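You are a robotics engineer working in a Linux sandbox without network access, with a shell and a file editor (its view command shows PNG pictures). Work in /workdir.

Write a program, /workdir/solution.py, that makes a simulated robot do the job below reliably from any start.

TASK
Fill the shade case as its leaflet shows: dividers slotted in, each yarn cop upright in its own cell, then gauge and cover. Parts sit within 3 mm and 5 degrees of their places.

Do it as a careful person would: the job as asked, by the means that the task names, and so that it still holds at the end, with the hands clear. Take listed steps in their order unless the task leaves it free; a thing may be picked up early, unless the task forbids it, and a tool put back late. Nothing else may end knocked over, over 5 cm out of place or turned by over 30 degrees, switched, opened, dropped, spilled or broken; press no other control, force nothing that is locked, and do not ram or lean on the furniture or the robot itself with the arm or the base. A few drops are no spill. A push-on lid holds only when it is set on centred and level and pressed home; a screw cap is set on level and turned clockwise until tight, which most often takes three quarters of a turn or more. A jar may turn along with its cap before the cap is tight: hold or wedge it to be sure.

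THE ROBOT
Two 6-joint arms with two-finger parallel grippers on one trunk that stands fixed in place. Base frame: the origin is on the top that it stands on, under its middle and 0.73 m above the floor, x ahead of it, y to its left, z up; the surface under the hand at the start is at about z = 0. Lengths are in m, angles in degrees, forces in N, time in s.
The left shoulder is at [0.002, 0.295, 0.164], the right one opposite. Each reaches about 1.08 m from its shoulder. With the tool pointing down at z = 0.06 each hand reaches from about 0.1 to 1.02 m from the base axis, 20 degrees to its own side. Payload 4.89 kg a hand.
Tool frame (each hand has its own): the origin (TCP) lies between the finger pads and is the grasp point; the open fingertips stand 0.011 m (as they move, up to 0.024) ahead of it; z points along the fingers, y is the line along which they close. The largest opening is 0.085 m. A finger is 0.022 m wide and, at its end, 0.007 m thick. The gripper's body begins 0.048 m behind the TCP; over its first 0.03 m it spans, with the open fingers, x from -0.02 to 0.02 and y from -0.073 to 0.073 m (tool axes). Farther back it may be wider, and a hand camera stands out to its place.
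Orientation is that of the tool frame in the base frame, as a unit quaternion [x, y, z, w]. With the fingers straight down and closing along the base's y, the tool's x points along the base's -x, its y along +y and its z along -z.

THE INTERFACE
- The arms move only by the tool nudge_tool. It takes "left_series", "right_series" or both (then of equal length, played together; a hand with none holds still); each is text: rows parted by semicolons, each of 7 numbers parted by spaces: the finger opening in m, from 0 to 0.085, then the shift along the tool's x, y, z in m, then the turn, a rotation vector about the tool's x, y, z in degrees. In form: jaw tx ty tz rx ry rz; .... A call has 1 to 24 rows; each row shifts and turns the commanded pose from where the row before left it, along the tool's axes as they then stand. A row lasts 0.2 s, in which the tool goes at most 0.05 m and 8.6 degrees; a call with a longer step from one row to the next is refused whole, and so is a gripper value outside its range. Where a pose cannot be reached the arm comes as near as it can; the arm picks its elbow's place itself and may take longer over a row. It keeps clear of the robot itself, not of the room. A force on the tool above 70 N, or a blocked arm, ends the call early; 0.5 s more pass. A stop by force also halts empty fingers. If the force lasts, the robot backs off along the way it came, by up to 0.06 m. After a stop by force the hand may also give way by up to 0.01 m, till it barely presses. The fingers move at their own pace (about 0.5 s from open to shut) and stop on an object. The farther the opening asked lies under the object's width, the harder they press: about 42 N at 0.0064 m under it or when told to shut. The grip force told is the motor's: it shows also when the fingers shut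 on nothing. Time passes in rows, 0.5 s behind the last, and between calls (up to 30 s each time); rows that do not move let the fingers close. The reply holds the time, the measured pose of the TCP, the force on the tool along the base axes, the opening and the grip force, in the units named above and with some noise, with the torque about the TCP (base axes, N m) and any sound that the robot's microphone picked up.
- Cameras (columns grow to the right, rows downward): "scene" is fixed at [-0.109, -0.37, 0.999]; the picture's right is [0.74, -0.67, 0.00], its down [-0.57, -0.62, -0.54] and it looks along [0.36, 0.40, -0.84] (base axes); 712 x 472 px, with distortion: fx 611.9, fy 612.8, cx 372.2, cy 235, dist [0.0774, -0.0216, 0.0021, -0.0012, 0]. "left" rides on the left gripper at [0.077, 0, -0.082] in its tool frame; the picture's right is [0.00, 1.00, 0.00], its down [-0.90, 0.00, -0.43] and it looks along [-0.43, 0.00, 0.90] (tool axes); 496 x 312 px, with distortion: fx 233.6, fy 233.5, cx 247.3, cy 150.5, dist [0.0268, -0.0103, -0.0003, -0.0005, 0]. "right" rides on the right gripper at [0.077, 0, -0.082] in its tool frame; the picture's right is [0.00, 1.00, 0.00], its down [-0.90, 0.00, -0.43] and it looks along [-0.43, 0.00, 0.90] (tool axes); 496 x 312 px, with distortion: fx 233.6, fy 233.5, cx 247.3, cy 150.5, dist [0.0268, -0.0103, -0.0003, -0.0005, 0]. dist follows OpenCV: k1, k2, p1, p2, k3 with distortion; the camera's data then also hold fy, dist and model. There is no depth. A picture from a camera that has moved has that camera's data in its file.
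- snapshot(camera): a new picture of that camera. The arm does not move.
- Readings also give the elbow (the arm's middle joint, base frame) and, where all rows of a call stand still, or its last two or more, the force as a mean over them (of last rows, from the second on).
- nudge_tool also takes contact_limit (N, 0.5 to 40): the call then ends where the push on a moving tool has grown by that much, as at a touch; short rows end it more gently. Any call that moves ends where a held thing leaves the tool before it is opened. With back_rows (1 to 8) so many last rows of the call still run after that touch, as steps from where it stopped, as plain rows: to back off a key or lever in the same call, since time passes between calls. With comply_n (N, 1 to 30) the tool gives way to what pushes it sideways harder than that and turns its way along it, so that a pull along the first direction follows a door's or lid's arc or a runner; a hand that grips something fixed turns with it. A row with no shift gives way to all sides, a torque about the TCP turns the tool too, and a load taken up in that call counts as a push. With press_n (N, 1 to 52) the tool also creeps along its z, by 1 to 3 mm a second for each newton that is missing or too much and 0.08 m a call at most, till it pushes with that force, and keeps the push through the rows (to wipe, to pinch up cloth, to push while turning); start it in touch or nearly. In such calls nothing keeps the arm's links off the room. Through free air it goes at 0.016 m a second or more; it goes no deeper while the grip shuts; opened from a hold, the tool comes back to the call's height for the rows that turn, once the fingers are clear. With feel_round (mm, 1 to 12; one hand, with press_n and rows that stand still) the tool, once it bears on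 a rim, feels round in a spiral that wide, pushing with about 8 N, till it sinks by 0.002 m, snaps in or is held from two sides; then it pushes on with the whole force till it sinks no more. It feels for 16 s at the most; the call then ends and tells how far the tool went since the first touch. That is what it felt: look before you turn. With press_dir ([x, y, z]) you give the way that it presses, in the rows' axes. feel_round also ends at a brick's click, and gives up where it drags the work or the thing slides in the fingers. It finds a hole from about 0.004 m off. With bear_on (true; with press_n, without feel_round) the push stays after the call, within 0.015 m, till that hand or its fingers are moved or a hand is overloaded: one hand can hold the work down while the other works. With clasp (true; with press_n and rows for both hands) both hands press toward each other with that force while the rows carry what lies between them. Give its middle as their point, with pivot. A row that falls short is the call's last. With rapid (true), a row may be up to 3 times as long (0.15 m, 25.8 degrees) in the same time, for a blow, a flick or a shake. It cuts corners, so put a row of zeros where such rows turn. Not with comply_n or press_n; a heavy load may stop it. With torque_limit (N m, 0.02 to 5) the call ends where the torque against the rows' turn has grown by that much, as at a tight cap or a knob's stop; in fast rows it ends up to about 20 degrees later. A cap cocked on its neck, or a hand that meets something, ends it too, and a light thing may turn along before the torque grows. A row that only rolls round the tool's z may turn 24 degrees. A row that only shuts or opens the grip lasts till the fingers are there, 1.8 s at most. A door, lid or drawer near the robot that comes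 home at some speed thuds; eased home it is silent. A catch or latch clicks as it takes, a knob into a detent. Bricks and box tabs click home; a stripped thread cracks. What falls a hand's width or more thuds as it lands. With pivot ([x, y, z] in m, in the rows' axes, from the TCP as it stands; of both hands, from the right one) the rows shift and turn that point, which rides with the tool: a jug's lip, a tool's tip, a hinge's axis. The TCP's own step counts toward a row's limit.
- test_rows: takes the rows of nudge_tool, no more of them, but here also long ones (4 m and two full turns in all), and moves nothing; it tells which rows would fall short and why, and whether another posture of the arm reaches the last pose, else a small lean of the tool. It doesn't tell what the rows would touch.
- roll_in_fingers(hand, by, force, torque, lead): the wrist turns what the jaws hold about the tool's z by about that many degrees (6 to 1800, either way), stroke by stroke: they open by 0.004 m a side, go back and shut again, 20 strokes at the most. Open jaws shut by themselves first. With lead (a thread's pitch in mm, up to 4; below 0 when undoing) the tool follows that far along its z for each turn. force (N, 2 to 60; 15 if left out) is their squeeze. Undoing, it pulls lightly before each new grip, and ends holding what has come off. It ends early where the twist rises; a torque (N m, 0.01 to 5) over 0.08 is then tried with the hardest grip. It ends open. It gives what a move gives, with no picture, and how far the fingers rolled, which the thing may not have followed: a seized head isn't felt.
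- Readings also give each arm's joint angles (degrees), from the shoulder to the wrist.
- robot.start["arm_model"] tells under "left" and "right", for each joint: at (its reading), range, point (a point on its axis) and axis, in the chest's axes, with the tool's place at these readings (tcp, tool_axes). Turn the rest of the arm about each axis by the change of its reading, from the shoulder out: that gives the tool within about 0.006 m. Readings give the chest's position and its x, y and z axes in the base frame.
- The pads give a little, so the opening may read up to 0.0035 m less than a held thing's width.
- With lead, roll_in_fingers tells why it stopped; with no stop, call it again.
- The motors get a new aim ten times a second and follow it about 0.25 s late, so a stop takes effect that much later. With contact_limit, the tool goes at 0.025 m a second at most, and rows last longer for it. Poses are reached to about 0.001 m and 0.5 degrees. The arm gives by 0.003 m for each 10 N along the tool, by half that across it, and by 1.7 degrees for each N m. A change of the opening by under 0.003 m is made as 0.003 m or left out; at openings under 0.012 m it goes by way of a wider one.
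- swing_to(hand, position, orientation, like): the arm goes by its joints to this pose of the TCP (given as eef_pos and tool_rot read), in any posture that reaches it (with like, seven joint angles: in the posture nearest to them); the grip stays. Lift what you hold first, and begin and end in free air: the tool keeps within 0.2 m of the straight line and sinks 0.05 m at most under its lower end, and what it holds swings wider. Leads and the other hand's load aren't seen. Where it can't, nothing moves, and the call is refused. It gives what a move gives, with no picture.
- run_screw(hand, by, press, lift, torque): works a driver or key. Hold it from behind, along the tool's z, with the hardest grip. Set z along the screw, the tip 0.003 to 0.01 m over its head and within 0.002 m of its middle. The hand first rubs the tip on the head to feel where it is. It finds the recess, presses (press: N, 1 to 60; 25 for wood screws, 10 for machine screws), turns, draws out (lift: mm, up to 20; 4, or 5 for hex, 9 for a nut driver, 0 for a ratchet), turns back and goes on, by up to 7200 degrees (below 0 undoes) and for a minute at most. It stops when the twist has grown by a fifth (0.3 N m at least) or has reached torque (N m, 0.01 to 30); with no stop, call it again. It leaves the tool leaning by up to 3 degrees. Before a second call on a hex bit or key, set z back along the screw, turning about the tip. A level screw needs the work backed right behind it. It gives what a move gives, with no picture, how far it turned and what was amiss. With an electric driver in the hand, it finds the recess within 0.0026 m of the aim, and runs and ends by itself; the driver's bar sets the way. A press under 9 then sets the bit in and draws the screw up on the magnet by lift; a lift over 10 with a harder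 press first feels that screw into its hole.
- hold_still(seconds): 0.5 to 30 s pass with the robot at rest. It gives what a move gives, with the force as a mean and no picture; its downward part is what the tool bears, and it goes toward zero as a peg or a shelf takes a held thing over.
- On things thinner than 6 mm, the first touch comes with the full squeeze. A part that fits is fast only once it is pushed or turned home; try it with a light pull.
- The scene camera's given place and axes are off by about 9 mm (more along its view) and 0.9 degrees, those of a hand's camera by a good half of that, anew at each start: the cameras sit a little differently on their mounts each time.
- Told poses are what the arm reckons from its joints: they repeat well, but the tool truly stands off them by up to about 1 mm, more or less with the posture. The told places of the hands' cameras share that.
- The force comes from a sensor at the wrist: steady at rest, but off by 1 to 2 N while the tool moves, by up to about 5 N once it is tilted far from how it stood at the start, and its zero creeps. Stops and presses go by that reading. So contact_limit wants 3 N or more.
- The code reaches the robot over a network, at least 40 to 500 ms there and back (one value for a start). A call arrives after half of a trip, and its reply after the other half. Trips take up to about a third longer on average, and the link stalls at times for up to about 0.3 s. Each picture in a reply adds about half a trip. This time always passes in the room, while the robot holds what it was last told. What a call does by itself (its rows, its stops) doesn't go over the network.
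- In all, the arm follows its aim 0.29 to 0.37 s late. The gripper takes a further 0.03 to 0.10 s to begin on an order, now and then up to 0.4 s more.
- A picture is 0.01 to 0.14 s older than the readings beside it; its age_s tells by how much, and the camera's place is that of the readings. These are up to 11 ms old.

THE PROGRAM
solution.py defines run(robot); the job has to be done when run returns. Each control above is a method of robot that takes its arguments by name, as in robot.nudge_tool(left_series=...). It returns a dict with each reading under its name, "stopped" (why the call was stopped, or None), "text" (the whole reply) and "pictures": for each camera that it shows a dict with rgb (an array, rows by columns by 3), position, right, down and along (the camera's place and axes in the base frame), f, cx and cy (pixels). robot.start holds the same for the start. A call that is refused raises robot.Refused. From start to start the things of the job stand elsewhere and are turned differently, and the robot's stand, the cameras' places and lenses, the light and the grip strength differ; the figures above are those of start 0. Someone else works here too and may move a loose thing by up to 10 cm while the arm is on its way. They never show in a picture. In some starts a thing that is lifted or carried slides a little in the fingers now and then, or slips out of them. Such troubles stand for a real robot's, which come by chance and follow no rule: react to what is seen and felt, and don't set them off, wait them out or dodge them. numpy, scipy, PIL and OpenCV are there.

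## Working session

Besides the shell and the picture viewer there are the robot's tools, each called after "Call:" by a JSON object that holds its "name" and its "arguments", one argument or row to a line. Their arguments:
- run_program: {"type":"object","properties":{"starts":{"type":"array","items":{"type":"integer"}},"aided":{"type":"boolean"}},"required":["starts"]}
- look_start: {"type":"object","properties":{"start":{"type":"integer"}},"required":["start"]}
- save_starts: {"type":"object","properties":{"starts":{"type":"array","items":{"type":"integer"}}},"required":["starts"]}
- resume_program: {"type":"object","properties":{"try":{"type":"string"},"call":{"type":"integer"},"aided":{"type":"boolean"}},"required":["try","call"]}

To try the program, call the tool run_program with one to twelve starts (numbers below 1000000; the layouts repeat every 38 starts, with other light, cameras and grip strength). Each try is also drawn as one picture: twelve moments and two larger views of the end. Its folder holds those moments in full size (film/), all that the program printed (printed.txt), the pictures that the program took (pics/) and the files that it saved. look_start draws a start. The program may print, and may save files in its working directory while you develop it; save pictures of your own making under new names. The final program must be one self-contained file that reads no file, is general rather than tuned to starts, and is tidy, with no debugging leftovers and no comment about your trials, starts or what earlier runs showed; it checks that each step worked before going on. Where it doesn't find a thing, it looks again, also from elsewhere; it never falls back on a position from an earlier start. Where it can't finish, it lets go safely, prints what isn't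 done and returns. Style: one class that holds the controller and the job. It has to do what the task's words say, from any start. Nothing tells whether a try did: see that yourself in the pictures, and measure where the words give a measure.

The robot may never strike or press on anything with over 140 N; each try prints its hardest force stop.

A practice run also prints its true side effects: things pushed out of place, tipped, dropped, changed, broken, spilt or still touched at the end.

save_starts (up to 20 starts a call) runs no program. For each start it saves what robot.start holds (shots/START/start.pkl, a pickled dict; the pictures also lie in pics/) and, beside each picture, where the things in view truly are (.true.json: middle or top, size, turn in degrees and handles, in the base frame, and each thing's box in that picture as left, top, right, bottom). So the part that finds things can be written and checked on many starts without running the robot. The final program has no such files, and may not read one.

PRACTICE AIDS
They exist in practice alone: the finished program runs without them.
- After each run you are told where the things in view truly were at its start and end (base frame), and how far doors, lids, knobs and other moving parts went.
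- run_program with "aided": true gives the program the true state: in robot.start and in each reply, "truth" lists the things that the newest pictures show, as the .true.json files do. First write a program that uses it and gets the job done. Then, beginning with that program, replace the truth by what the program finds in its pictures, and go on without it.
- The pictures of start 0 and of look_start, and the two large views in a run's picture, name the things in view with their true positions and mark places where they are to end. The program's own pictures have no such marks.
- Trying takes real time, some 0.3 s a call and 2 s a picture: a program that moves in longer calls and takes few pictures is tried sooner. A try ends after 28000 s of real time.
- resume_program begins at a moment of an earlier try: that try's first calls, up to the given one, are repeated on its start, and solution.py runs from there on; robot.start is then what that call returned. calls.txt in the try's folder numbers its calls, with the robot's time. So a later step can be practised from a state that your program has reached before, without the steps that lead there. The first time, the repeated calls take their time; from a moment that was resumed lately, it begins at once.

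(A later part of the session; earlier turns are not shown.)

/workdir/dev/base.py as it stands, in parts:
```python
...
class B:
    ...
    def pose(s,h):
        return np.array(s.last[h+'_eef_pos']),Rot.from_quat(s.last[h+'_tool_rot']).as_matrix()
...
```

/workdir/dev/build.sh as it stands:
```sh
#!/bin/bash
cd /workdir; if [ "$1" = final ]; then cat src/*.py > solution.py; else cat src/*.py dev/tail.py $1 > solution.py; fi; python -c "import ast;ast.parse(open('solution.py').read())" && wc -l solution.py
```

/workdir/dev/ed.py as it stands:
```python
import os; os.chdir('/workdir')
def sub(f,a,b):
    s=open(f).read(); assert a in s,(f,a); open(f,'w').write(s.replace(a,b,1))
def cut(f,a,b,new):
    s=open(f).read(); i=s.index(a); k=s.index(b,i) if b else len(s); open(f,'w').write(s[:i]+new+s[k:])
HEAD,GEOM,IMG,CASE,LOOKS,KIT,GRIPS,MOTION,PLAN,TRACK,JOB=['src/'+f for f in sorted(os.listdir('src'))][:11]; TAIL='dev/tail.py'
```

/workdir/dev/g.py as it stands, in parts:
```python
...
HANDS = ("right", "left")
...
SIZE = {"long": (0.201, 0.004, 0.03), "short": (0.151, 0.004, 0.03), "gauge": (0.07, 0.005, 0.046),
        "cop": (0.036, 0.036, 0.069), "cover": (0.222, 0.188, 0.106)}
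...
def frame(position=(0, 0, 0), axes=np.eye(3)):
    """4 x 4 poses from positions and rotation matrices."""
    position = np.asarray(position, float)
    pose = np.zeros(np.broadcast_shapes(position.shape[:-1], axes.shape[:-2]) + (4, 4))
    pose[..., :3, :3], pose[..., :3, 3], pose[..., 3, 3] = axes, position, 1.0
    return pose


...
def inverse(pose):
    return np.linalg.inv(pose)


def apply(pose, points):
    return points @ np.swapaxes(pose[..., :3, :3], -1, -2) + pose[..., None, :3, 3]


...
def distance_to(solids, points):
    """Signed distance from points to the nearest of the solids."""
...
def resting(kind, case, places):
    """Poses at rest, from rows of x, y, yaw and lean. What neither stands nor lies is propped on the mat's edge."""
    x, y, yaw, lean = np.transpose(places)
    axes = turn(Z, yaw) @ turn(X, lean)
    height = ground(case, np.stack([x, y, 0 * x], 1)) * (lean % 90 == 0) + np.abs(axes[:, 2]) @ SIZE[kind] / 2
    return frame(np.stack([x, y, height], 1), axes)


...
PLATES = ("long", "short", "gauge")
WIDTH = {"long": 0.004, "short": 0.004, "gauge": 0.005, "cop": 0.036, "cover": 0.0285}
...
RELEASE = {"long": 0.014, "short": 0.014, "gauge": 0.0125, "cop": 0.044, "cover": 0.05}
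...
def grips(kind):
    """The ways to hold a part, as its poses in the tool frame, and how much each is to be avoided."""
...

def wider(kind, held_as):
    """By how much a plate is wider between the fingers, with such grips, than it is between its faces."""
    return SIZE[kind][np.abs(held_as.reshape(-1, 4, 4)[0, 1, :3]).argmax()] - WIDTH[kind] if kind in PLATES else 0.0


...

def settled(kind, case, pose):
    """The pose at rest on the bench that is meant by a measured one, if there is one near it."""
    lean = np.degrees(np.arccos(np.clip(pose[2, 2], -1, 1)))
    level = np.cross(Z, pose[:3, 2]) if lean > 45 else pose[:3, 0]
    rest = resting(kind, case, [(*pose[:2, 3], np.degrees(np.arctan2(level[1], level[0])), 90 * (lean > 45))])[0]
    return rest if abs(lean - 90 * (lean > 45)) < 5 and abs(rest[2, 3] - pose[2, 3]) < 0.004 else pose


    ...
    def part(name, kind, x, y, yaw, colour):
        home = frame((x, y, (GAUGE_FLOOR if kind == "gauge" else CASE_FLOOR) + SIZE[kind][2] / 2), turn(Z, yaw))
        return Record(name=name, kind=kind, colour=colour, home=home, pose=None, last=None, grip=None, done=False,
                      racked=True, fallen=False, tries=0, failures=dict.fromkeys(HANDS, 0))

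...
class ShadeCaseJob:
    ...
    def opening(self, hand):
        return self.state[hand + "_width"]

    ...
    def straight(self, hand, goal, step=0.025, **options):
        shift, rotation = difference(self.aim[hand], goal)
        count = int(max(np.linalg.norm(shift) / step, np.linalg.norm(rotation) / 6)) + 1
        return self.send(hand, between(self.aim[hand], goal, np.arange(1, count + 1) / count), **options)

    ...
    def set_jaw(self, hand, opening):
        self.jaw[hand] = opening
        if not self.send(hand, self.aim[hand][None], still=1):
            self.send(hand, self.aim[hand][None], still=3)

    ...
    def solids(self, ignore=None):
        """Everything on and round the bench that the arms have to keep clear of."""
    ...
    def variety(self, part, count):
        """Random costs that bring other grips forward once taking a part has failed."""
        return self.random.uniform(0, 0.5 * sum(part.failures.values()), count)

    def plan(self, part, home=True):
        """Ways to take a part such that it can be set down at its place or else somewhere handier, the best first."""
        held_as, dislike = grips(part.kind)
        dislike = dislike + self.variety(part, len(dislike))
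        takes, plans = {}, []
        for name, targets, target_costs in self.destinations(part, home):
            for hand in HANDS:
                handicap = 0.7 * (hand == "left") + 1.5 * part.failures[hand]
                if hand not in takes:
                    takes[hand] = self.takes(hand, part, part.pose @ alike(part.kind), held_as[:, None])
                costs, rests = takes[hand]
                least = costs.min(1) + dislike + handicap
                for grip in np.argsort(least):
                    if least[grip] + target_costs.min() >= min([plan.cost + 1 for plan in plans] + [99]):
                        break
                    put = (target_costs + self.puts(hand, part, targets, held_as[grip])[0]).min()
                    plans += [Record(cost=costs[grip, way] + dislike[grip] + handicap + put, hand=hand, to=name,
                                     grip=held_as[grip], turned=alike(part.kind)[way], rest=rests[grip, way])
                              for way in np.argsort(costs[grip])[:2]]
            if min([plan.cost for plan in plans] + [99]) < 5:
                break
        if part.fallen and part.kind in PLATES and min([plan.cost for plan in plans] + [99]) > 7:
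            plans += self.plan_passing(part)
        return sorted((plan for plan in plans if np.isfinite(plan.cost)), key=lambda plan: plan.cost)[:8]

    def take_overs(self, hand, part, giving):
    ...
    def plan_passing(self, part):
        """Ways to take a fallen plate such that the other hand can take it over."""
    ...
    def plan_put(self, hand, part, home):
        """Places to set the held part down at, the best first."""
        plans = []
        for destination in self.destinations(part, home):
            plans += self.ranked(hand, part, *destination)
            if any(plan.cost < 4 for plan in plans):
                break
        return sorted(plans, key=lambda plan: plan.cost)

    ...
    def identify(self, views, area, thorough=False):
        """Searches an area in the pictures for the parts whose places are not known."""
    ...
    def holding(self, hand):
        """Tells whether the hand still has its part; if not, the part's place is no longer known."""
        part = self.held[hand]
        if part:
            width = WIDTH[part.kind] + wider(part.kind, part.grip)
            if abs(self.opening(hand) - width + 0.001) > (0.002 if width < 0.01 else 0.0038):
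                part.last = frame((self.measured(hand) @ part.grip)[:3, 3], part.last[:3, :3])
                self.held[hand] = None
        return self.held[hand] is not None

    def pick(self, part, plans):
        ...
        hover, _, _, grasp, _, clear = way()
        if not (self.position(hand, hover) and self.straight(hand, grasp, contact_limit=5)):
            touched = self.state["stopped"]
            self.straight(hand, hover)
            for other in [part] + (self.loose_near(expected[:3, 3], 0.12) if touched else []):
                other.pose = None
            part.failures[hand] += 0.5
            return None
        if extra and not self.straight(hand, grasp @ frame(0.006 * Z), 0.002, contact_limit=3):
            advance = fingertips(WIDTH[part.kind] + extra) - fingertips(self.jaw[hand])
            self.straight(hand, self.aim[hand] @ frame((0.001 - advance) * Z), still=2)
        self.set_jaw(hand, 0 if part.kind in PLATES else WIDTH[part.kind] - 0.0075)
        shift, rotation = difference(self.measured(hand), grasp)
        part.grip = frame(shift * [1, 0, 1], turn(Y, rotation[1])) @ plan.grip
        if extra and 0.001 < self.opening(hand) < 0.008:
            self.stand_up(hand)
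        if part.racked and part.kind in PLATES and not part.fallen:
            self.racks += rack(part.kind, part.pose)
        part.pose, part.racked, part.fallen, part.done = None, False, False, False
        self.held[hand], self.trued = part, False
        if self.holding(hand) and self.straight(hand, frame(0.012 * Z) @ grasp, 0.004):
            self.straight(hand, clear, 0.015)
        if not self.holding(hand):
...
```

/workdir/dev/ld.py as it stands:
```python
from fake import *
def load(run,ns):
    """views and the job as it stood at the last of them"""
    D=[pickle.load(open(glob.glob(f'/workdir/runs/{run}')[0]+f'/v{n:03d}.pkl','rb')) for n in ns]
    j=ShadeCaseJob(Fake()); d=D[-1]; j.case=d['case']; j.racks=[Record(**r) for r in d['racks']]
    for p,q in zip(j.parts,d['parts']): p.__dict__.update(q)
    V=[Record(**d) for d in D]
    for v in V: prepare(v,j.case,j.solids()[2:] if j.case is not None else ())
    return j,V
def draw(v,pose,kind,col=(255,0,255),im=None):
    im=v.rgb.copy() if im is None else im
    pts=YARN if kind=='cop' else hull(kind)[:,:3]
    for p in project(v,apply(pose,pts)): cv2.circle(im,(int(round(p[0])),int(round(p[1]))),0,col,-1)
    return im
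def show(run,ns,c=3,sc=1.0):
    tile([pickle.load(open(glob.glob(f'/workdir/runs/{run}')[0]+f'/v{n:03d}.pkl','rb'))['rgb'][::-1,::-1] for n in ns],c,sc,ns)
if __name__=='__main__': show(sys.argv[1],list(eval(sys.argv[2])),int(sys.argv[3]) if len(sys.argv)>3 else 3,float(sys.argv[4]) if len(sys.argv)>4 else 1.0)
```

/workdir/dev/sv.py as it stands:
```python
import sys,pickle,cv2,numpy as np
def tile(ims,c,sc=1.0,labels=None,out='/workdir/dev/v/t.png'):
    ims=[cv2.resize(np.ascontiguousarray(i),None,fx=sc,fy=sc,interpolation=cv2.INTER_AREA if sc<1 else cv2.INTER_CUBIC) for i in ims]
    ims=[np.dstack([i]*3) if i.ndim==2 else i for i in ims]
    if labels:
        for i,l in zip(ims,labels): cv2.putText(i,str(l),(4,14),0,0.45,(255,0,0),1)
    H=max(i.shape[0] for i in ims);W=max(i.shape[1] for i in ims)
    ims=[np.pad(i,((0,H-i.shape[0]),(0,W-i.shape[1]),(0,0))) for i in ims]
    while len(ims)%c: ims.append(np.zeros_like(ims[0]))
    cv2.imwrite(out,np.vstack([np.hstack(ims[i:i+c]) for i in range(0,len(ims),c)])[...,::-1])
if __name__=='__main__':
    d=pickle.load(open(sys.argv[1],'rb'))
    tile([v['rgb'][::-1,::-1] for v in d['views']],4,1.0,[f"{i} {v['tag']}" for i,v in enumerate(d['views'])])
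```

```bash
cd /workdir; cat src/10_geom.py; cat src/40_kit.py
```

```text
# ---------------------------------------------------------------- geometry

def unit(v):
    return v / np.maximum(np.linalg.norm(v, axis=-1, keepdims=True), 1e-12)


def dot(a, b):
    return (a * b).sum(-1)


def turn(axis, degrees):
    """Rotation matrices about an axis."""
    vector = np.radians(degrees)[..., None] * axis
    return Rotation.from_rotvec(vector.reshape(-1, 3)).as_matrix().reshape(vector.shape[:-1] + (3, 3))


def frame(position=(0, 0, 0), axes=np.eye(3)):
    """4 x 4 poses from positions and rotation matrices."""
    position = np.asarray(position, float)
    pose = np.zeros(np.broadcast_shapes(position.shape[:-1], axes.shape[:-2]) + (4, 4))
    pose[..., :3, :3], pose[..., :3, 3], pose[..., 3, 3] = axes, position, 1.0
    return pose


def nudged(values):
    """The pose made of a shift (m) and a rotation vector (rad)."""
    return frame(values[:3], Rotation.from_rotvec(values[3:]).as_matrix())


def inverse(pose):
    return np.linalg.inv(pose)


def apply(pose, points):
    return points @ np.swapaxes(pose[..., :3, :3], -1, -2) + pose[..., None, :3, 3]


def difference(a, b):
    """Shift (m) and rotation vector (degrees) from pose a to pose b, in the axes of a."""
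    step = inverse(a) @ b
    return step[..., :3, 3], Rotation.from_matrix(step[..., :3, :3]).as_rotvec(degrees=True)


def close(a, b, shift, degrees):
    """Tells whether two poses differ by less than that shift and turn."""
    return bool(np.less(np.linalg.norm(difference(a, b), axis=1), (shift, degrees)).all())


def between(a, b, shares):
    """Poses on the straight way from a to b."""
    shift, rotation = difference(a, b)
    shares = np.asarray(shares, float)
    return a @ frame(shares[:, None] * shift, turn(unit(rotation), shares * np.linalg.norm(rotation)))


def grid(*axes):
    return np.stack(np.meshgrid(*axes, indexing="ij"), -1).reshape(-1, len(axes))


def other_hand(hand):
    return HANDS[hand == "right"]


def mirrored(hand, poses):
    flip = np.diag([1.0, -1.0, 1.0, 1.0])
    return poses if hand == "right" else flip @ poses @ flip


def wrist_of(poses):
    return poses[..., :3, 3] - HAND_LENGTH * poses[..., :3, 2]


def joints_for(hand, poses):
    """Joint angles for tool poses, elbow up; NaN where a pose is out of range."""
    poses = mirrored(hand, poses)
    across, ahead = poses[..., :3, 0], poses[..., :3, 2]
    wrist = wrist_of(poses) - ARM_BASE
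    with np.errstate(invalid="ignore"):
        pan = np.arctan2(wrist[..., 1], wrist[..., 0]) - np.arcsin(ARM_OFFSET / np.hypot(wrist[..., 0], wrist[..., 1]))
        out = np.stack([np.cos(pan), np.sin(pan), 0 * pan], -1)
        side = np.cross(Z, out)
        link = unit(np.cross(ahead, side))
        far, high = dot(wrist - WRIST_LINK * link, out), (wrist - WRIST_LINK * link)[..., 2]
        elbow = np.arccos((far ** 2 + high ** 2 - UPPER_ARM ** 2 - FOREARM ** 2) / (2 * UPPER_ARM * FOREARM))
        shoulder = np.arctan2(far, high) - np.arctan2(FOREARM * np.sin(elbow), UPPER_ARM + FOREARM * np.cos(elbow))
        bend = shoulder + elbow + np.arctan2(link[..., 2], dot(link, out))
        roll = np.arctan2(dot(np.cross(across, link), ahead), -dot(link, across))
        joints = np.stack([pan, shoulder, elbow, bend, np.arccos(dot(ahead, side)), roll], -1)
        return np.where(((joints > JOINT_LOW) & (joints < JOINT_HIGH)).all(-1, keepdims=True), joints, np.nan)


def arm_shape(hand, joints):
    """The tool poses for joint angles, and the spheres (x, y, z, radius) that fill the arm's links."""
    pan, shoulder, elbow, bend, swivel, roll = np.moveaxis(joints, -1, 0)[..., None]
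    out = np.cos(pan) * X + np.sin(pan) * Y
    side = np.cross(Z, out)
    upper, fore, link = (np.sin(a) * out + np.cos(a) * Z
                         for a in (shoulder, shoulder + elbow, shoulder + elbow - bend + np.pi / 2))
    ahead = np.cos(swivel) * side + np.sin(swivel) * np.cross(side, link)
    across = -np.cos(roll) * link - np.sin(roll) * np.cross(ahead, link)
    knee = ARM_BASE + UPPER_ARM * upper
    end = knee + FOREARM * fore
    wrist = end + ARM_OFFSET * side + WRIST_LINK * link
    tool = frame(wrist + HAND_LENGTH * ahead, np.stack([across, np.cross(ahead, across), ahead], -1))
    links = [(ARM_BASE - 0.15 * Z + 0 * out, 0.17 * Z, 5, 0.07),
             (ARM_BASE + 0.07 * side, 0.085 * side, 3, 0.064),
             (ARM_BASE + 0.138 * side + 0.05 * upper, 0.33 * upper, 8, 0.057),
             (knee + 0.02 * side, 0.135 * side, 4, 0.064),
             (knee + 0.007 * side + 0.05 * fore, 0.3 * fore, 8, 0.046),
             (end - 0.018 * side, 0.125 * side, 4, 0.045),
             (wrist - 0.122 * link, 0.09 * link, 3, 0.045),
             (wrist - 0.022 * ahead, 0.085 * ahead, 4, 0.045)]
    centres = np.stack([start + share * run for start, run, count, _ in links for share in np.linspace(0, 1, count)], -2)
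    radii = np.array([radius for _, _, count, radius in links for _ in range(count)])
    centres = centres if hand == "right" else centres * [1, -1, 1]
    return mirrored(hand, tool), np.concatenate([centres, radii[:, None] + 0 * centres[..., :1]], -1)


def joint_line(a, b):
    """Closely spaced joint angles from a to b."""
    return np.linspace(a, b, int(np.abs((b - a) * JOINT_WEIGHTS).max() / 0.08) + 2)


def fingertips(opening):
    """How far the fingertips stand ahead of the TCP."""
    return 0.024 - 0.013 * (opening / OPEN) ** 2.5


def hand_spheres(opening):
    """The spheres that fill the gripper and its camera, in the tool frame."""
    half, tip = opening / 2, fingertips(opening)
    spheres = [(0, 0, -0.145, 0.04), (0, 0, -0.118, 0.04), (0.084, 0, -0.097, 0.024), (0.052, 0, -0.112, 0.014)]
    for s in (1, -1):
        spheres += [(0, s * 0.017, -0.072, 0.025), (-0.04, 0, -0.098 + s * 0.008, 0.023)]
        for x in (-0.006, 0.006):
            spheres += [(x, s * (half + 0.0038), tip - 0.005, 0.0055), (x, s * (half + 0.006), tip - 0.014, 0.007),
                        (x, s * (half + 0.007), tip - 0.024, 0.007), (x, s * (half + 0.007), tip - 0.034, 0.008),
                        (x, s * (half + 0.016), tip - 0.048, 0.013), (x, s * (half / 2 + 0.036), tip / 2 - 0.06, 0.013),
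                        (x, s * 0.054, -0.073, 0.014), (x, s * (half / 2 + 0.012), tip / 2 - 0.056, 0.012)]
    return np.array(spheres)


def carried(poses, spheres):
    centres = apply(poses, spheres[:, :3])
    return np.concatenate([centres, spheres[:, 3:] + 0 * centres[..., :1]], -1)


def solid(pose, size, round_=False):
    """A box, or a cylinder along its z, about the middle given by pose."""
    return Record(pose=pose, half=np.asarray(size) / 2, round_=round_)


def distance_to(solids, points):
    """Signed distance from points to the nearest of the solids."""
    nearest = np.full(points.shape[:-1], 1.0)
    for shape in solids:
        local = np.abs((points - shape.pose[:3, 3]) @ shape.pose[:3, :3])
        if shape.round_:
            local[..., 0], local[..., 1] = np.hypot(local[..., 0], local[..., 1]), 0.0
        excess = local - shape.half
        outside = np.maximum(excess, 0)
        nearest = np.minimum(nearest, np.sqrt(dot(outside, outside)) + np.minimum(excess.max(-1), 0))
    return nearest


def first_hit(solids, starts, lines):
    """How far rays go before they meet the box round one of the solids."""
    nearest = np.full(lines.shape[:-1], np.inf)
    for shape in solids:
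        start, line = (starts - shape.pose[:3, 3]) @ shape.pose[:3, :3], lines @ shape.pose[:3, :3] + 1e-12
        enter, leave = (-np.sign(line) * shape.half - start) / line, (np.sign(line) * shape.half - start) / line
        enter, leave = np.maximum(enter.max(-1), 0), leave.min(-1)
        nearest = np.where(enter < leave, np.minimum(nearest, enter), nearest)
    return nearest


def fixtures(case):
    """The table, the mat, the two walls, the leaflet and the case as solids."""
    return [solid(case @ frame(middle, turn(Y, lean)), size) for middle, lean, size in FIXTURES]


def gap_between(a, b):
    """The smallest gap between two sets of spheres."""
    squares = dot(a[..., :3], a[..., :3])[..., None] + dot(b[..., :3], b[..., :3])[..., None, :] \
        - 2 * a[..., :3] @ np.swapaxes(b[..., :3], -1, -2)
    return (np.sqrt(np.maximum(squares, 0)) - a[..., 3:] - b[..., None, :, 3]).min((-1, -2))


def corners_of(size):
    return grid(*np.outer(size, [-0.5, 0.5]))


def hull(kind):
    """Points along the edges of a part, as spheres, in its own frame."""
    half = np.array(SIZE[kind]) / 2
    if kind == "cop":
        points = np.concatenate([turn(Z, np.arange(0, 360, 45)) @ (0.018 * X + z * Z) for z in (-0.034, -0.01, 0.015)]
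                                + [[0.03 * Z]])
    else:
        points = grid(*[np.linspace(-h, h, int(h / 0.01) + 1) if h > 0.005 else [0.0] for h in half])
        points = points[(np.abs(points) > half - 0.004).sum(1) >= 2]
    return np.c_[points, np.zeros(len(points))]


# ---------------------------------------------------------------- searching

# How far from a rough pose a part that stays level is expected: shift (m) and turn (rad).
LEVEL = [0.004, 0.004, 0.0004, 0.002, 0.002, 0.03]

# What a find must reach: the score of its colour, the share of its edges that are met, and their product.
LEAST = {"cop": (0.3, 0.42, 0.19), "gauge": (0.18, 0.52, 0.12)}

# The colours of the parts that may be taken for one that has fallen.
LOOK_ALIKES = {"wood": ("wood", "white"), "brass": ("yellow", "orange"), "frame": ()}


def ground(case, points):
    """The height of what a thing stands on at these points."""
    x, y = np.moveaxis(apply(inverse(case), points), -1, 0)[:2]
    return np.where((abs(x) < 0.075) & (abs(y) < 0.1), CASE_FLOOR, MAT * ((x > -0.179) & (abs(y) < 0.439)))


def resting(kind, case, places):
    """Poses at rest, from rows of x, y, yaw and lean. What neither stands nor lies is propped on the mat's edge."""
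    x, y, yaw, lean = np.transpose(places)
    axes = turn(Z, yaw) @ turn(X, lean)
    height = ground(case, np.stack([x, y, 0 * x], 1)) * (lean % 90 == 0) + np.abs(axes[:, 2]) @ SIZE[kind] / 2
    return frame(np.stack([x, y, height], 1), axes)


def colour_spots(views, part, height, area, solids, count):
    """The points at a height, clear of the solids, where a part's colour shows most."""
    plan = from_above(views, lambda view: likeness(view, part.colour), height, np.add(area, [-0.04, 0.04] * 2), 0.004)
    blobs = narrow(cv2.GaussianBlur(plan.values, (0, 0), 2), 15)
    blobs = np.pad(blobs[10:-10, 10:-10], 10)
    blobs[blobs > 0.08] *= distance_to(solids, plan.points[blobs > 0.08]) > (0.012 if part.kind == "cop" else 0.02)
    for _ in range(count):
        if blobs.max() > 0.08:
            spot = plan.points[np.unravel_index(blobs.argmax(), blobs.shape)]
            blobs[np.linalg.norm(plan.points - spot, axis=-1) < 0.045] = 0
            yield spot


def climb(rate, starts, spread, count, rounds=4):
    """Searches at random, ever nearer to the best rows so far, for the row that rates highest; gives rating and row."""
    random, best = np.random.default_rng(0), starts
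    for scale in np.geomspace(1, 0.12, rounds):
        trials = np.r_[best, best[np.arange(count) % len(best)] + random.normal(0, scale, (count, len(spread))) * spread]
        marks = rate(trials)
        best = trials[np.argsort(-marks)[:4]]
    return marks.max(), best[0]


def poses_at_rest(views, part, case, spot, solids):
    """For each way to stand or lie on the bench, the pose near a spot that the colours bear out best: (score, pose, spread)."""
    spread = [0.004, 0.004, 0.001] + [0.03] * 3 if part.kind == "cop" else LEVEL
    ways = [(0, 0)] + [(0, 90), (180, 90)] * int(ground(case, spot) < CASE_FLOOR)
    if part.kind == "cop" and set(ground(case, spot + grid([-0.03, 0.03], [-0.03, 0.03], [0]))) == {0, MAT}:
        ways += [(0, 22), (180, 22)]
    for yaw, lean in ways:
        score, place = climb(lambda places: scores(views, part, resting(part.kind, case, places), solids)[0],
                             grid([spot[0]], [spot[1]], yaw + np.arange(0, 180, 15), [lean]), (0.01, 0.01, 20, 0), 48)
        yield score - 0.03 * (lean == 22), resting(part.kind, case, [place])[0], spread


def poses_anyhow(views, part, spot, solids):
    """The pose near a spot, in any direction, that the colours bear out best, and its reverse: (score, pose, spread)."""
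    def poses(rows):
        return frame(rows[:, :3], turn(Z, rows[:, 3]) @ turn(X, rows[:, 4]))

    def rate(rows):
        return scores(views, part, poses(rows), solids)[0]

    score, row = climb(rate, grid(*spot[:, None], np.arange(0, 360, 30), np.arange(15, 180, 30)),
                       (0.01, 0.01, 0.012, 20, 20), 250)
    for flip in (0, 180):
        score, place = climb(rate, row[None] + (0, 0, 0, 0, flip), (0.004, 0.004, 0.004, 8, 8), 100)
        yield score, poses(place[None])[0], [0.004] * 3 + [0.1] * 3


def thin_lines(views, channel, height, area, solids):
    """A map, at that height, of what stands out as a thin line in one of the tones."""
    return from_above(views, lambda view: np.minimum(narrow(view.tones[..., channel], 15), 0.5), height, area, 0.002, solids)


def find_dividers(views, area, solids):
    """The likeliest dividers that stand on the mat, by their light top edges, as (kind, pose)."""
    def pattern(x, y):
        return (x < 0.07) * (1.0 * (y < 0.002) - ((y > 0.004) & (y < 0.009)))

    plan, found = thin_lines(views, 0, 0.041, area, solids), []
    for score, pose in best_matches(plan, pattern, 0.075, np.arange(-90, 90, 2), 7, 0.14):
        steps = np.arange(-0.15, 0.1501, 0.002)
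        spots = (apply(pose, grid(steps, [-0.007, -0.002, 0, 0.002, 0.007], [0])) - plan.points[0, 0]) / plan.cell
        values = sample(plan.values, spots[:, 1::-1]).reshape(-1, 5)
        present = np.clip(4 * (values[:, 1:4].max(1) - values[:, ::4].mean(1)) / score - 1.8, -1, 1)
        _, kind, middle = max((present[np.abs(steps - middle) < SIZE[kind][0] / 2].sum(), kind, middle)
                              for kind in ("long", "short") for middle in steps[np.abs(steps) < 0.05])
        if score > 0.15 and distance_to(solids, pose[:3, 3]) > 0.005:
            found.append((kind, pose @ frame((middle, 0, -0.015))))
    return found


def find_cover(views, area, solids, height=0.0865):
    """The likeliest level pose of the cover, by its brass frame at that height."""
    def pattern(x, y):
        beyond = np.abs(np.maximum(x - 0.1095, y - 0.0925))
        return 1.0 * (beyond < 0.002) - ((beyond > 0.003) & (beyond < 0.007))

    plan = thin_lines(views, 2, height, area, solids)
    return best_matches(plan, pattern, 0.155, np.arange(-90, 90, 2))[0][1] @ frame(-0.0245 * Z)


def rough_places(views, part, area):
    """The likeliest places, at several heights, for a plate or the cover that has fallen, as level poses."""
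    def pattern(x, y):
        return (x < half) * (1.0 * (y < 0.008) - ((y > 0.03) & (y < 0.04)))

    if part.kind == "cover":
        return [find_cover(views, area, (), height) for height in (0.0865, 0.1, 0.114, 0.127, 0.145)]
    half, matches = SIZE[part.kind][0] / 2, []
    for height in (0.015, 0.04, 0.065, 0.09):
        plan = from_above(views, lambda view: likeness(view, part.colour), height, area, 0.004, least=3)
        matches += best_matches(plan, pattern, half + 0.02, np.arange(-90, 90, 6), 3, half)
    return [pose for _, pose in sorted(matches, key=lambda match: -match[0])[:6]]


def poses_fallen(views, part, start, solids):
    """For each way to lean, the pose near a level one that the colours bear out best, as (score, pose)."""
    def poses(rows):
        return start @ frame(rows[:, :3], turn(Z, rows[:, 3]) @ turn(Y, rows[:, 4]) @ turn(X, rows[:, 5]))

    slopes, spread = {"wood": ([-12, 0, 12], (0.015, 0.004, 0.008, 3, 4, 8)),
                      "brass": (np.arange(-60, 91, 30), (0.008, 0.008, 0.008, 15, 15, 10)),
                      "frame": ([0], (0.008, 0.008, 0.008, 3, 6, 6))}[part.colour]
    for roll in (0,) if part.kind == "cover" else (0, 50, -50, 90):
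        score, row = climb(lambda rows: scores(views, part, poses(rows), solids)[0],
                           grid(np.multiply(spread[0], [-2, 0, 2]), [0], [0], [0], slopes, [roll]), spread, 60, 7)
        yield score, poses(row[None])[0]


def right_way_up(views, part, pose, solids):
    """Turns a plate's pose over, or slides it along, until its marks lie on dark ones; gives it, and how clearly they do."""
    slides, total, count = np.arange(-65, 66) / 1000, 0.0, 1.0
    for view in views:
        side = np.sign((view.pose[:3, 3] - pose[:3, 3]) @ pose[:3, 1])
        marks = MARKS[part.kind] * np.array([[[1, side, 1]], [[1, side, -1]]])
        seen = in_sight(view, apply(pose, marks), solids)[..., None]
        light = sample(view.tones[..., 0], project(view, apply(pose, marks[:, :, None] + slides[:, None] * X)))
        total, count = total + (seen * black_tophat(light, (1, 1, 9))).sum(1), count + seen.sum(1)
    darkness = uniform_filter1d(total / count, 3)
    likely = np.array([[0.008], [-0.008]]) * pose[2, 2] - np.abs(slides) * (100 if part.kind == "gauge" else 3)
    over, slide = np.unravel_index((darkness + likely).argmax(), darkness.shape)
    return pose @ frame(slides[slide] * X, turn(X, 180 * over)), darkness[over, slide] - darkness[1 - over, slide]


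def fit_fallen(views, part, area, solids):
    """Fits, the best first, of a plate or the cover that may be anywhere in an area and in any direction."""
    found, fits = [], []
    for start in rough_places(views, part, area):
        near = [shape for shape in solids[3:] if distance_to([shape], apply(start, hull(part.kind)[:, :3])).min() < 0.03]
        found += [(*option, near) for option in poses_fallen(views, part, start, near)]
    for _, pose, near in sorted(found, key=lambda option: -option[0])[:8]:
        fit = fit_part(views, part, pose, [0.004] * 3 + [0.15] * 3, solids)
        (score,), (worth,) = scores(views, part, fit.pose[None], near)
        fit.mark = score * fit.share * min(worth / 2.5, 1)
        fits.append(fit)
    return sorted(fits, key=lambda fit: -fit.mark)
```

```bash
cd /workdir/dev; python dg.py '035_start129' | grep -v 'grip v.* True' | grep -v 'STOP\|SHORT.*held thing\|pick None' | tail -40; ls /workdir/runs/035_start129/film; cat fake.py
```

```text
== 035_start129
[47 back long divi: slot False calls 53 [-0.1 -0.6 8.1]
[47 back long divi: LEVEL [-0. 0. 8.]
[495 932s] identify v49-51 cpu0 missing: [] teal cop [125.8 -226.6 18. ] z0.00
   (x4)
AUDIT [] [0.7 0.4 -0.1] -0.11 teal cop [-228. -340.4 -33.5] tilt90 yaw-92.0 blue cop [130. -283.4 -7.5] tilt0 yaw2.0 purple cop [147.1 -322.4 -7.5] tilt0 yaw137.0 white c
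[532 1019s] END ['teal cop', 'blue cop', 'purple cop', 'white cop', 'grey cop', 'brown cop', 'black cop', 'gauge', 'cover']
00_0s.png
01_43s.png
02_83s.png
03_122s.png
04_171s.png
05_242s.png
06_341s.png
07_471s.png
08_647s.png
09_759s.png
10_887s.png
11_1019s.png
from off import *
import json
class Fake:
    """kinematic robot"""
    class Refused(Exception): pass
    def __init__(s):
        s.q={h:RESTS[0].copy() for h in HANDS}; s.w={h:OPEN for h in HANDS}; s.rows=0; s.start=s.read()
    def read(s):
        d={'stopped':None}
        for h in HANDS:
            T=arm_shape(h,s.q[h])[0]; d[h+'_eef_pos']=T[:3,3]; d[h+'_tool_rot']=Rotation.from_matrix(T[:3,:3]).as_quat(); d[h+'_joint angles']=np.insert(np.degrees(s.q[h]),2,0); d[h+'_width']=s.w[h]
        return d
    def nudge_tool(s,**k):
        for h in HANDS:
            if h+'_series' in k:
                T=arm_shape(h,s.q[h])[0]
                for r in k[h+'_series'].split(';'):
                    v=np.array(r.split(),float); assert np.linalg.norm(v[1:4])<=.05 and np.linalg.norm(v[4:])<=8.6,v
                    T=T@nudged(np.r_[v[1:4],np.radians(v[4:])]); s.w[h]=v[0]; s.rows+=1
                    q=joints_for(h,T)
                    if not np.isnan(q).any(): s.q[h]=q
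        return s.read()
def layout(n):
    T={}
    for f in glob.glob(f'/workdir/shots/{n}/pics/*.true.json'):
        for t in json.load(open(f))['things']: T[(t['name'],tuple(t['centre']))]=t
    for d in SURV:
        if d['n']==n:
            for t in d['truth']: T[(t['name'],tuple(t['centre']))]=t
    T=list(T.values()); sd=[t for t in T if 'short' in t['name']]
    C=np.array([sd[0]['centre'][0]-0.0644,max(t['centre'][1] for t in sd)+0.16,0])
    return C,T
SURV=[dict(n=d['n'],truth=d['truth']) for d in ready()]
```

```bash
cd /workdir/dev; ./pd ld.py 035_start129 '[49,50,51]' 3 1.2; cat pd
```

```text
#!/bin/bash
cd /workdir/dev; PYTHONPATH=/workdir/dev:$PYTHONPATH python "$@"
```

View /workdir/dev/v/t.png

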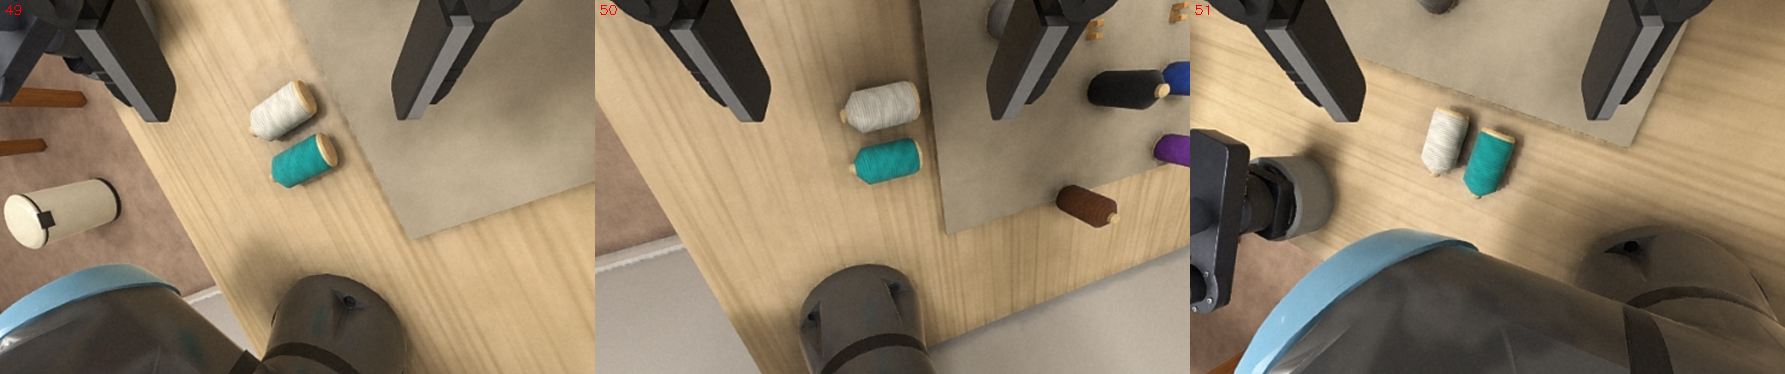

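```bash
cd /workdir; cat > /tmp/e.py <<'EOF'
from ed import *
sub(GRIPS, '''def wider(kind, held_as):
    """By how much a plate is wider between the fingers, with such grips, than it is between its faces."""
    return SIZE[kind][np.abs(held_as.reshape(-1, 4, 4)[0, 1, :3]).argmax()] - WIDTH[kind] if kind in PLATES else 0.0
''', '''def end_grips():
    """The ways to hold a lying cop by its two ends, as for grips."""
    return frame(0.006 * Z, np.transpose([[Z, X, Y], [Z, -X, -Y]], (0, 2, 1))), np.zeros(2)


def wider(kind, held_as):
    """By how much a part is wider between the fingers, with such grips, than with the usual ones."""
    return 0.0 if kind == "cover" else SIZE[kind][np.abs(held_as.reshape(-1, 4, 4)[0, 1, :3]).argmax()] - WIDTH[kind]
''')
sub(PLAN, '''        held_as, dislike = grips(part.kind)
        dislike = dislike + self.variety(part, len(dislike))
        takes, plans = {}, []
''', '''        plans = self.plan_grips(part, home, *grips(part.kind))
        if part.fallen and part.kind in PLATES and least_cost(plans) > 7:
            plans += self.plan_passing(part)
        if part.kind == "cop" and least_cost(plans) > 20:
            plans += self.plan_grips(part, False, *end_grips())
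        return sorted((plan for plan in plans if np.isfinite(plan.cost)), key=lambda plan: plan.cost)[:8]

    def plan_grips(self, part, home, held_as, dislike):
        """Such ways with these grips, in no order."""
        dislike = dislike + self.variety(part, len(dislike))
        takes, plans = {}, []
''')
sub(PLAN, '''min([plan.cost + 1 for plan in plans] + [99]):''', '''least_cost(plans) + 1:''')
sub(PLAN, '''            if min([plan.cost for plan in plans] + [99]) < 5:
                break
        if part.fallen and part.kind in PLATES and min([plan.cost for plan in plans] + [99]) > 7:
            plans += self.plan_passing(part)
        return sorted((plan for plan in plans if np.isfinite(plan.cost)), key=lambda plan: plan.cost)[:8]
''', '''            if least_cost(plans) < 5:
                break
        return plans
''')
sub(PLAN, '''            if any(plan.cost < 4 for plan in plans):''', '''            if least_cost(plans) < 4:''')
sub(GRIPS, '''def settled(kind''', '''def least_cost(plans):
    """The cost of the best of the plans; a high one if there is none."""
    return min([plan.cost for plan in plans] + [99])


def settled(kind''')
sub(JOB, '''        if extra and not self.straight(hand, grasp @ frame(0.006 * Z), 0.002, contact_limit=3):''',
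'''        by_edges = part.kind in PLATES and extra > 0
        if by_edges and not self.straight(hand, grasp @ frame(0.006 * Z), 0.002, contact_limit=3):''')
sub(JOB, '''else WIDTH[part.kind] - 0.0075)''', '''else WIDTH[part.kind] + extra - 0.0075)''')
sub(JOB, '''        if extra and 0.001 < self.opening(hand) < 0.008:''', '''        if by_edges and 0.001 < self.opening(hand) < 0.008:''')
sub(JOB, '''        self.held[hand] = None
        self.set_jaw(hand, RELEASE[part.kind])
''', '''        self.held[hand] = None
        self.set_jaw(hand, RELEASE[part.kind] + wider(part.kind, part.grip))
''')
EOF
dev/pd /tmp/e.py; dev/build.sh; cat > /tmp/t.py <<'EOF'
from ld import *
j,V=load('035_start129',[49,50,51])
for p in j.parts:
    if p.kind=='cop' and not p.done:
        p.failures=dict.fromkeys(HANDS,0)
        if p.pose is None: j.identify(V,np.array([0,.3,-.4,0]))
        t=time.time(); pl=j.plan(p)
        print(p.name,p.pose[:3,3].round(3),[(q.hand,q.to,round(q.cost,1),round(wider('cop',q.grip),3)) for q in pl[:3]],round(time.time()-t,1))
EOF
dev/pd /tmp/t.py; cat dev/off.py | head -20; grep -h -i 'teal\|white' shots/15/pics/000_scene.true.json | head; python - <<'EOF'
import json,glob
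for f in glob.glob('/workdir/shots/15/pics/*.true.json'):
    for t in json.load(open(f))['things']:
        if 'teal' in t['name'] or 'white' in t['name']: print(t)
EOF
```

```text
2183 solution.py
teal cop [ 0.1 -0.2  0. ] [('right', 'lay', np.float64(6.8), 0.033), ('right', 'lay', np.float64(6.9), 0.033), ('left', 'lay', np.float64(7.2), 0.033)] 1.0
blue cop [ 0.5 -0.2  0. ] [('right', 'home', np.float64(0.9), 0.0), ('right', 'home', np.float64(0.9), 0.0), ('right', 'home', np.float64(1.4), 0.0)] 1.2
purple cop [ 0.5 -0.3  0. ] [('right', 'home', np.float64(1.3), 0.0), ('right', 'home', np.float64(1.3), 0.0), ('right', 'home', np.float64(1.5), 0.0)] 0.9
white cop [ 0.1 -0.2  0. ] [('right', 'lay', np.float64(7.7), 0.033), ('right', 'lay', np.float64(7.8), 0.033), ('left', 'lay', np.float64(8.0), 0.033)] 1.1
grey cop [ 0.3 -0.1  0. ] [('right', 'home', np.float64(1.3), 0.0), ('right', 'home', np.float64(1.3), 0.0), ('right', 'home', np.float64(1.4), 0.0)] 1.5
brown cop [ 0.4 -0.3  0. ] [('right', 'home', np.float64(1.5), 0.0), ('right', 'home', np.float64(1.5), 0.0), ('right', 'home', np.float64(1.5), 0.0)] 1.3
black cop [ 0.4 -0.2  0. ] [('right', 'home', np.float64(1.3), 0.0), ('right', 'home', np.float64(1.3), 0.0), ('right', 'home', np.float64(1.5), 0.0)] 1.5
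import sys,glob,pickle,time,os; sys.path.insert(0,'/workdir/dev')
src=''.join(open(f).read() for f in sorted(glob.glob('/workdir/src/*.py')))
open('/workdir/dev/g.py','w').write(src)
from g import *
from sv import tile
np.set_printoptions(suppress=True,precision=1,linewidth=200)
def surveys():
    for f in sorted(glob.glob('/workdir/runs/01[12]_start*/survey.pkl'),key=lambda f:int(f.split('start')[1].split('/')[0])):
        d=pickle.load(open(f,'rb')); d['views']=[Record(**v) for v in d['views']]; d['n']=int(f.split('start')[1].split('/')[0]); yield d
def prep(v):
    v.depth=free_sight(v,None); v.light=((cv2.cvtColor(v.rgb,cv2.COLOR_RGB2GRAY)/np.float32(255))**2.2).astype('f4')
    ref=np.median(v.rgb[v.depth>1],0); v.light/=np.float32((ref.mean()/255)**2.2*2.5); v.tones=tones(v,ref)
def yaw(T): return np.degrees(np.arctan2(T[1,0],T[0,0]))
COL='red pink orange yellow green teal blue purple white grey brown black'.split()
def tpose(t):
    if 'cop' not in t['name']: return frame(t['centre'],turn(Z,t['yaw']))
    if t['centre'][2]<0.03: return frame(t['centre'],turn(Z,t['yaw']-90)@turn(Y,90))
    return frame(t['centre'])
def ready():
    if os.path.exists('/tmp/ready.pkl'): return pickle.load(open('/tmp/ready.pkl','rb'))
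{"time_s": 0.0, "things": [{"name": "long divider", "centre": [0.225, 0.37, 0.026], "size": [0.201, 0.004, 0.03], "yaw": -90.0, "tilt": 0, "foot_top_z": [0.011, 0.041], "box": [186, 187, 271, 238]}, {"name": "long divider", "centre": [0.275, 0.37, 0.026], "size": [0.201, 0.004, 0.03], "yaw": -90.0, "tilt": 0, "foot_top_z": [0.011, 0.041], "box": [200, 168, 284, 218]}, {"name": "short divider", "centre": [0.42, -0.07, 0.026], "size": [0.151, 0.004, 0.03], "yaw": 0.0, "tilt": 0, "foot_top_z": [0.011, 0.041], "box": [444, 200, 480, 265]}, {"name": "short divider", "centre": [0.42, -0.11, 0.026], "size": [0.151, 0.004, 0.03], "yaw": 0.0, "tilt": 0, "foot_top_z": [0.011, 0.041], "box": [462, 209, 498, 275]}, {"name": "short divider", "centre": [0.42, -0.15, 0.026], "size": [0.151, 0.004, 0.03], "yaw": 0.0, "tilt": 0, "foot_top_z": [0.011, 0.041], "box": [480, 217, 516, 285]}, {"name": "red yarn cop", "centre": [0.266, -0.234, 0.044], "size": [0.036, 0.036, 0.069], "yaw": -60.0, "tilt": 0, "foot_top_z": [0.009, 0.078], "box": [494, 325, 519, 349]}, {"name": "pink yarn cop", "centre": [0.215, 0.012, 0.044], "size": [0.036, 0.036, 0.069], "yaw": 174.0, "tilt": 0, "foot_top_z": [0.009, 0.078], "box": [369, 285, 388, 309]}, {"name": "orange yarn cop", "centre": [0.211, 0.15, 0.044], "size": [0.036, 0.036, 0.069], "yaw": -53.0, "tilt": 0, "foot_top_z": [0.009, 0.078], "box": [306, 253, 326, 278]}, {"name": "yellow yarn cop", "centre": [0.495, -0.018, 0.044], "size": [0.036, 0.036, 0.069], "yaw": -78.0, "tilt": 0, "foot_top_z": [0.009, 0.078], "box": [447, 176, 467, 202]}, {"name": "green yarn cop", "centre": [0.125, -0.121, 0.018], "size": [0.036, 0.036, 0.069], "yaw": 93.0, "tilt": 90, "foot_top_z": [-0.007, 0.043], "box": [404, 355, 432, 394]}, {"name": "teal yarn cop", "centre":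 [0.126, -0.226, 0.018], "size": [0.036, 0.036, 0.069], "yaw": -92.0, "tilt": 90, "foot_top_z": [-0.007, 0.044], "box": [455, 383, 485, 424]}, {"name": "blue yarn cop", "centre": [0.484, -0.219, 0.044], "size": [0.036, 0.036, 0.069], "yaw": 2.0, "tilt": 0, "foot_top_z": [0.009, 0.078], "box": [533, 225, 558, 251]}, {"name": "purple yarn cop", "centre": [0.501, -0.308, 0.044], "size": [0.036, 0.036, 0.069], "yaw": 137.0, "tilt": 0, "foot_top_z": [0.009, 0.078], "box": [577, 239, 605, 264]}, {"name": "white yarn cop", "centre": [0.13, -0.176, 0.018], "size": [0.036, 0.036, 0.069], "yaw": 90.0, "tilt": 90, "foot_top_z": [-0.003, 0.039], "box": [431, 367, 461, 407]}, {"name": "grey yarn cop", "centre": [0.262, -0.125, 0.044], "size": [0.036, 0.036, 0.069], "yaw": 34.0, "tilt": 0, "foot_top_z": [0.009, 0.078], "box": [442, 298, 464, 322]}, {"name": "brown yarn cop", "centre": [0.352, -0.337, 0.044], "size": [0.036, 0.036, 0.069], "yaw": 22.0, "tilt": 0, "foot_top_z": [0.009, 0.078], "box": [562, 312, 591, 337]}]}
{'name': 'teal yarn cop', 'centre': [0.126, -0.226, 0.018], 'size': [0.036, 0.036, 0.069], 'yaw': -92.0, 'tilt': 90, 'foot_top_z': [-0.007, 0.044], 'box': [455, 383, 485, 424]}
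{'name': 'white yarn cop', 'centre': [0.13, -0.176, 0.018], 'size': [0.036, 0.036, 0.069], 'yaw': 90.0, 'tilt': 90, 'foot_top_z': [-0.003, 0.039], 'box': [431, 367, 461, 407]}
{'name': 'teal yarn cop', 'centre': [0.126, -0.226, 0.018], 'size': [0.036, 0.036, 0.069], 'yaw': -92.0, 'tilt': 90, 'foot_top_z': [-0.007, 0.044]}
{'name': 'white yarn cop', 'centre': [0.13, -0.176, 0.018], 'size': [0.036, 0.036, 0.069], 'yaw': 90.0, 'tilt': 90, 'foot_top_z': [-0.003, 0.039]}
{'name': 'teal yarn cop', 'centre': [0.126, -0.226, 0.018], 'size': [0.036, 0.036, 0.069], 'yaw': -92.0, 'tilt': 90, 'foot_top_z': [-0.007, 0.044]}
{'name': 'white yarn cop', 'centre': [0.13, -0.176, 0.018], 'size': [0.036, 0.036, 0.069], 'yaw': 90.0, 'tilt': 90, 'foot_top_z': [-0.003, 0.039]}
```

```bash
cd /workdir; cat > /tmp/t.py <<'EOF'
from ld import *
import g
j,V=load('035_start129',[49,50,51])
for p in j.parts:
    if p.kind!='cover' and p.kind!='gauge': p.pose=j.case@p.home; p.done=True
G=[p for p in j.parts if p.kind=='gauge'][0]; G.fallen=True; G.racked=False
old=g.grips
def new(kind):
    h,d=old(kind)
    if kind!='gauge': return h,d
    k=np.abs(inverse(h)[:,0,3]-0)<9
    x=apply(inverse(h),np.array([[0,0,0.016]]))[:,0,0]
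    k=abs(x)<0.02
    return h[k],d[k]
R=np.random.default_rng(1)
for n in range(14):
    while True:
        xy=R.uniform([-.25,-.3],[.2,.3]); spot=apply(j.case,np.array([[*xy,0.02]]))
        G.pose=None
        if distance_to(j.solids()[2:],spot)[0]>0.05: break
    G.pose=G.last=resting('gauge',j.case,[(*spot[0,:2],R.uniform(0,360),R.choice([90,270]))])[0]
    out=[]
    for f in (old,new):
        g.grips=f; pl=j.plan(G); out.append([(q.hand,q.to,round(float(q.cost),1)) for q in pl[:1]])
    print(xy.round(2)*100,out,flush=True)
EOF
dev/pd /tmp/t.py
```

```text
[-19.  27.] [[], []]
[-19.  -6.] [[('left', 'pass', 6.4)], [('left', 'pass', 6.4)]]
[-13. -20.] [[('left', 'pass', 6.4)], [('left', 'pass', 6.4)]]
[-20.   7.] [[('left', 'pass', 6.4)], [('left', 'pass', 6.4)]]
[-23.   2.] [[('left', 'pass', 6.4)], [('left', 'pass', 6.4)]]
[-16. -25.] [[('left', 'pass', 6.4)], [('left', 'pass', 6.4)]]
[-25.   9.] [[('left', 'pass', 7.3)], [('left', 'pass', 7.3)]]
[-24.  10.] [[('left', 'pass', 7.4)], [('left', 'pass', 7.4)]]
[ -7. -30.] [[('left', 'pass', 6.7)], [('left', 'pass', 6.7)]]
[-20.   8.] [[('left', 'pass', 8.1)], [('left', 'pass', 8.1)]]
[-16.  30.] [[('left', 'pass', 12.8)], [('left', 'pass', 12.8)]]
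[-22. -15.] [[('left', 'pass', 6.4)], [('left', 'pass', 6.4)]]
[-20. -18.] [[('left', 'pass', 6.4)], [('left', 'pass', 6.4)]]
[-22.  -1.] [[('left', 'pass', 6.4)], [('left', 'pass', 6.4)]]
```

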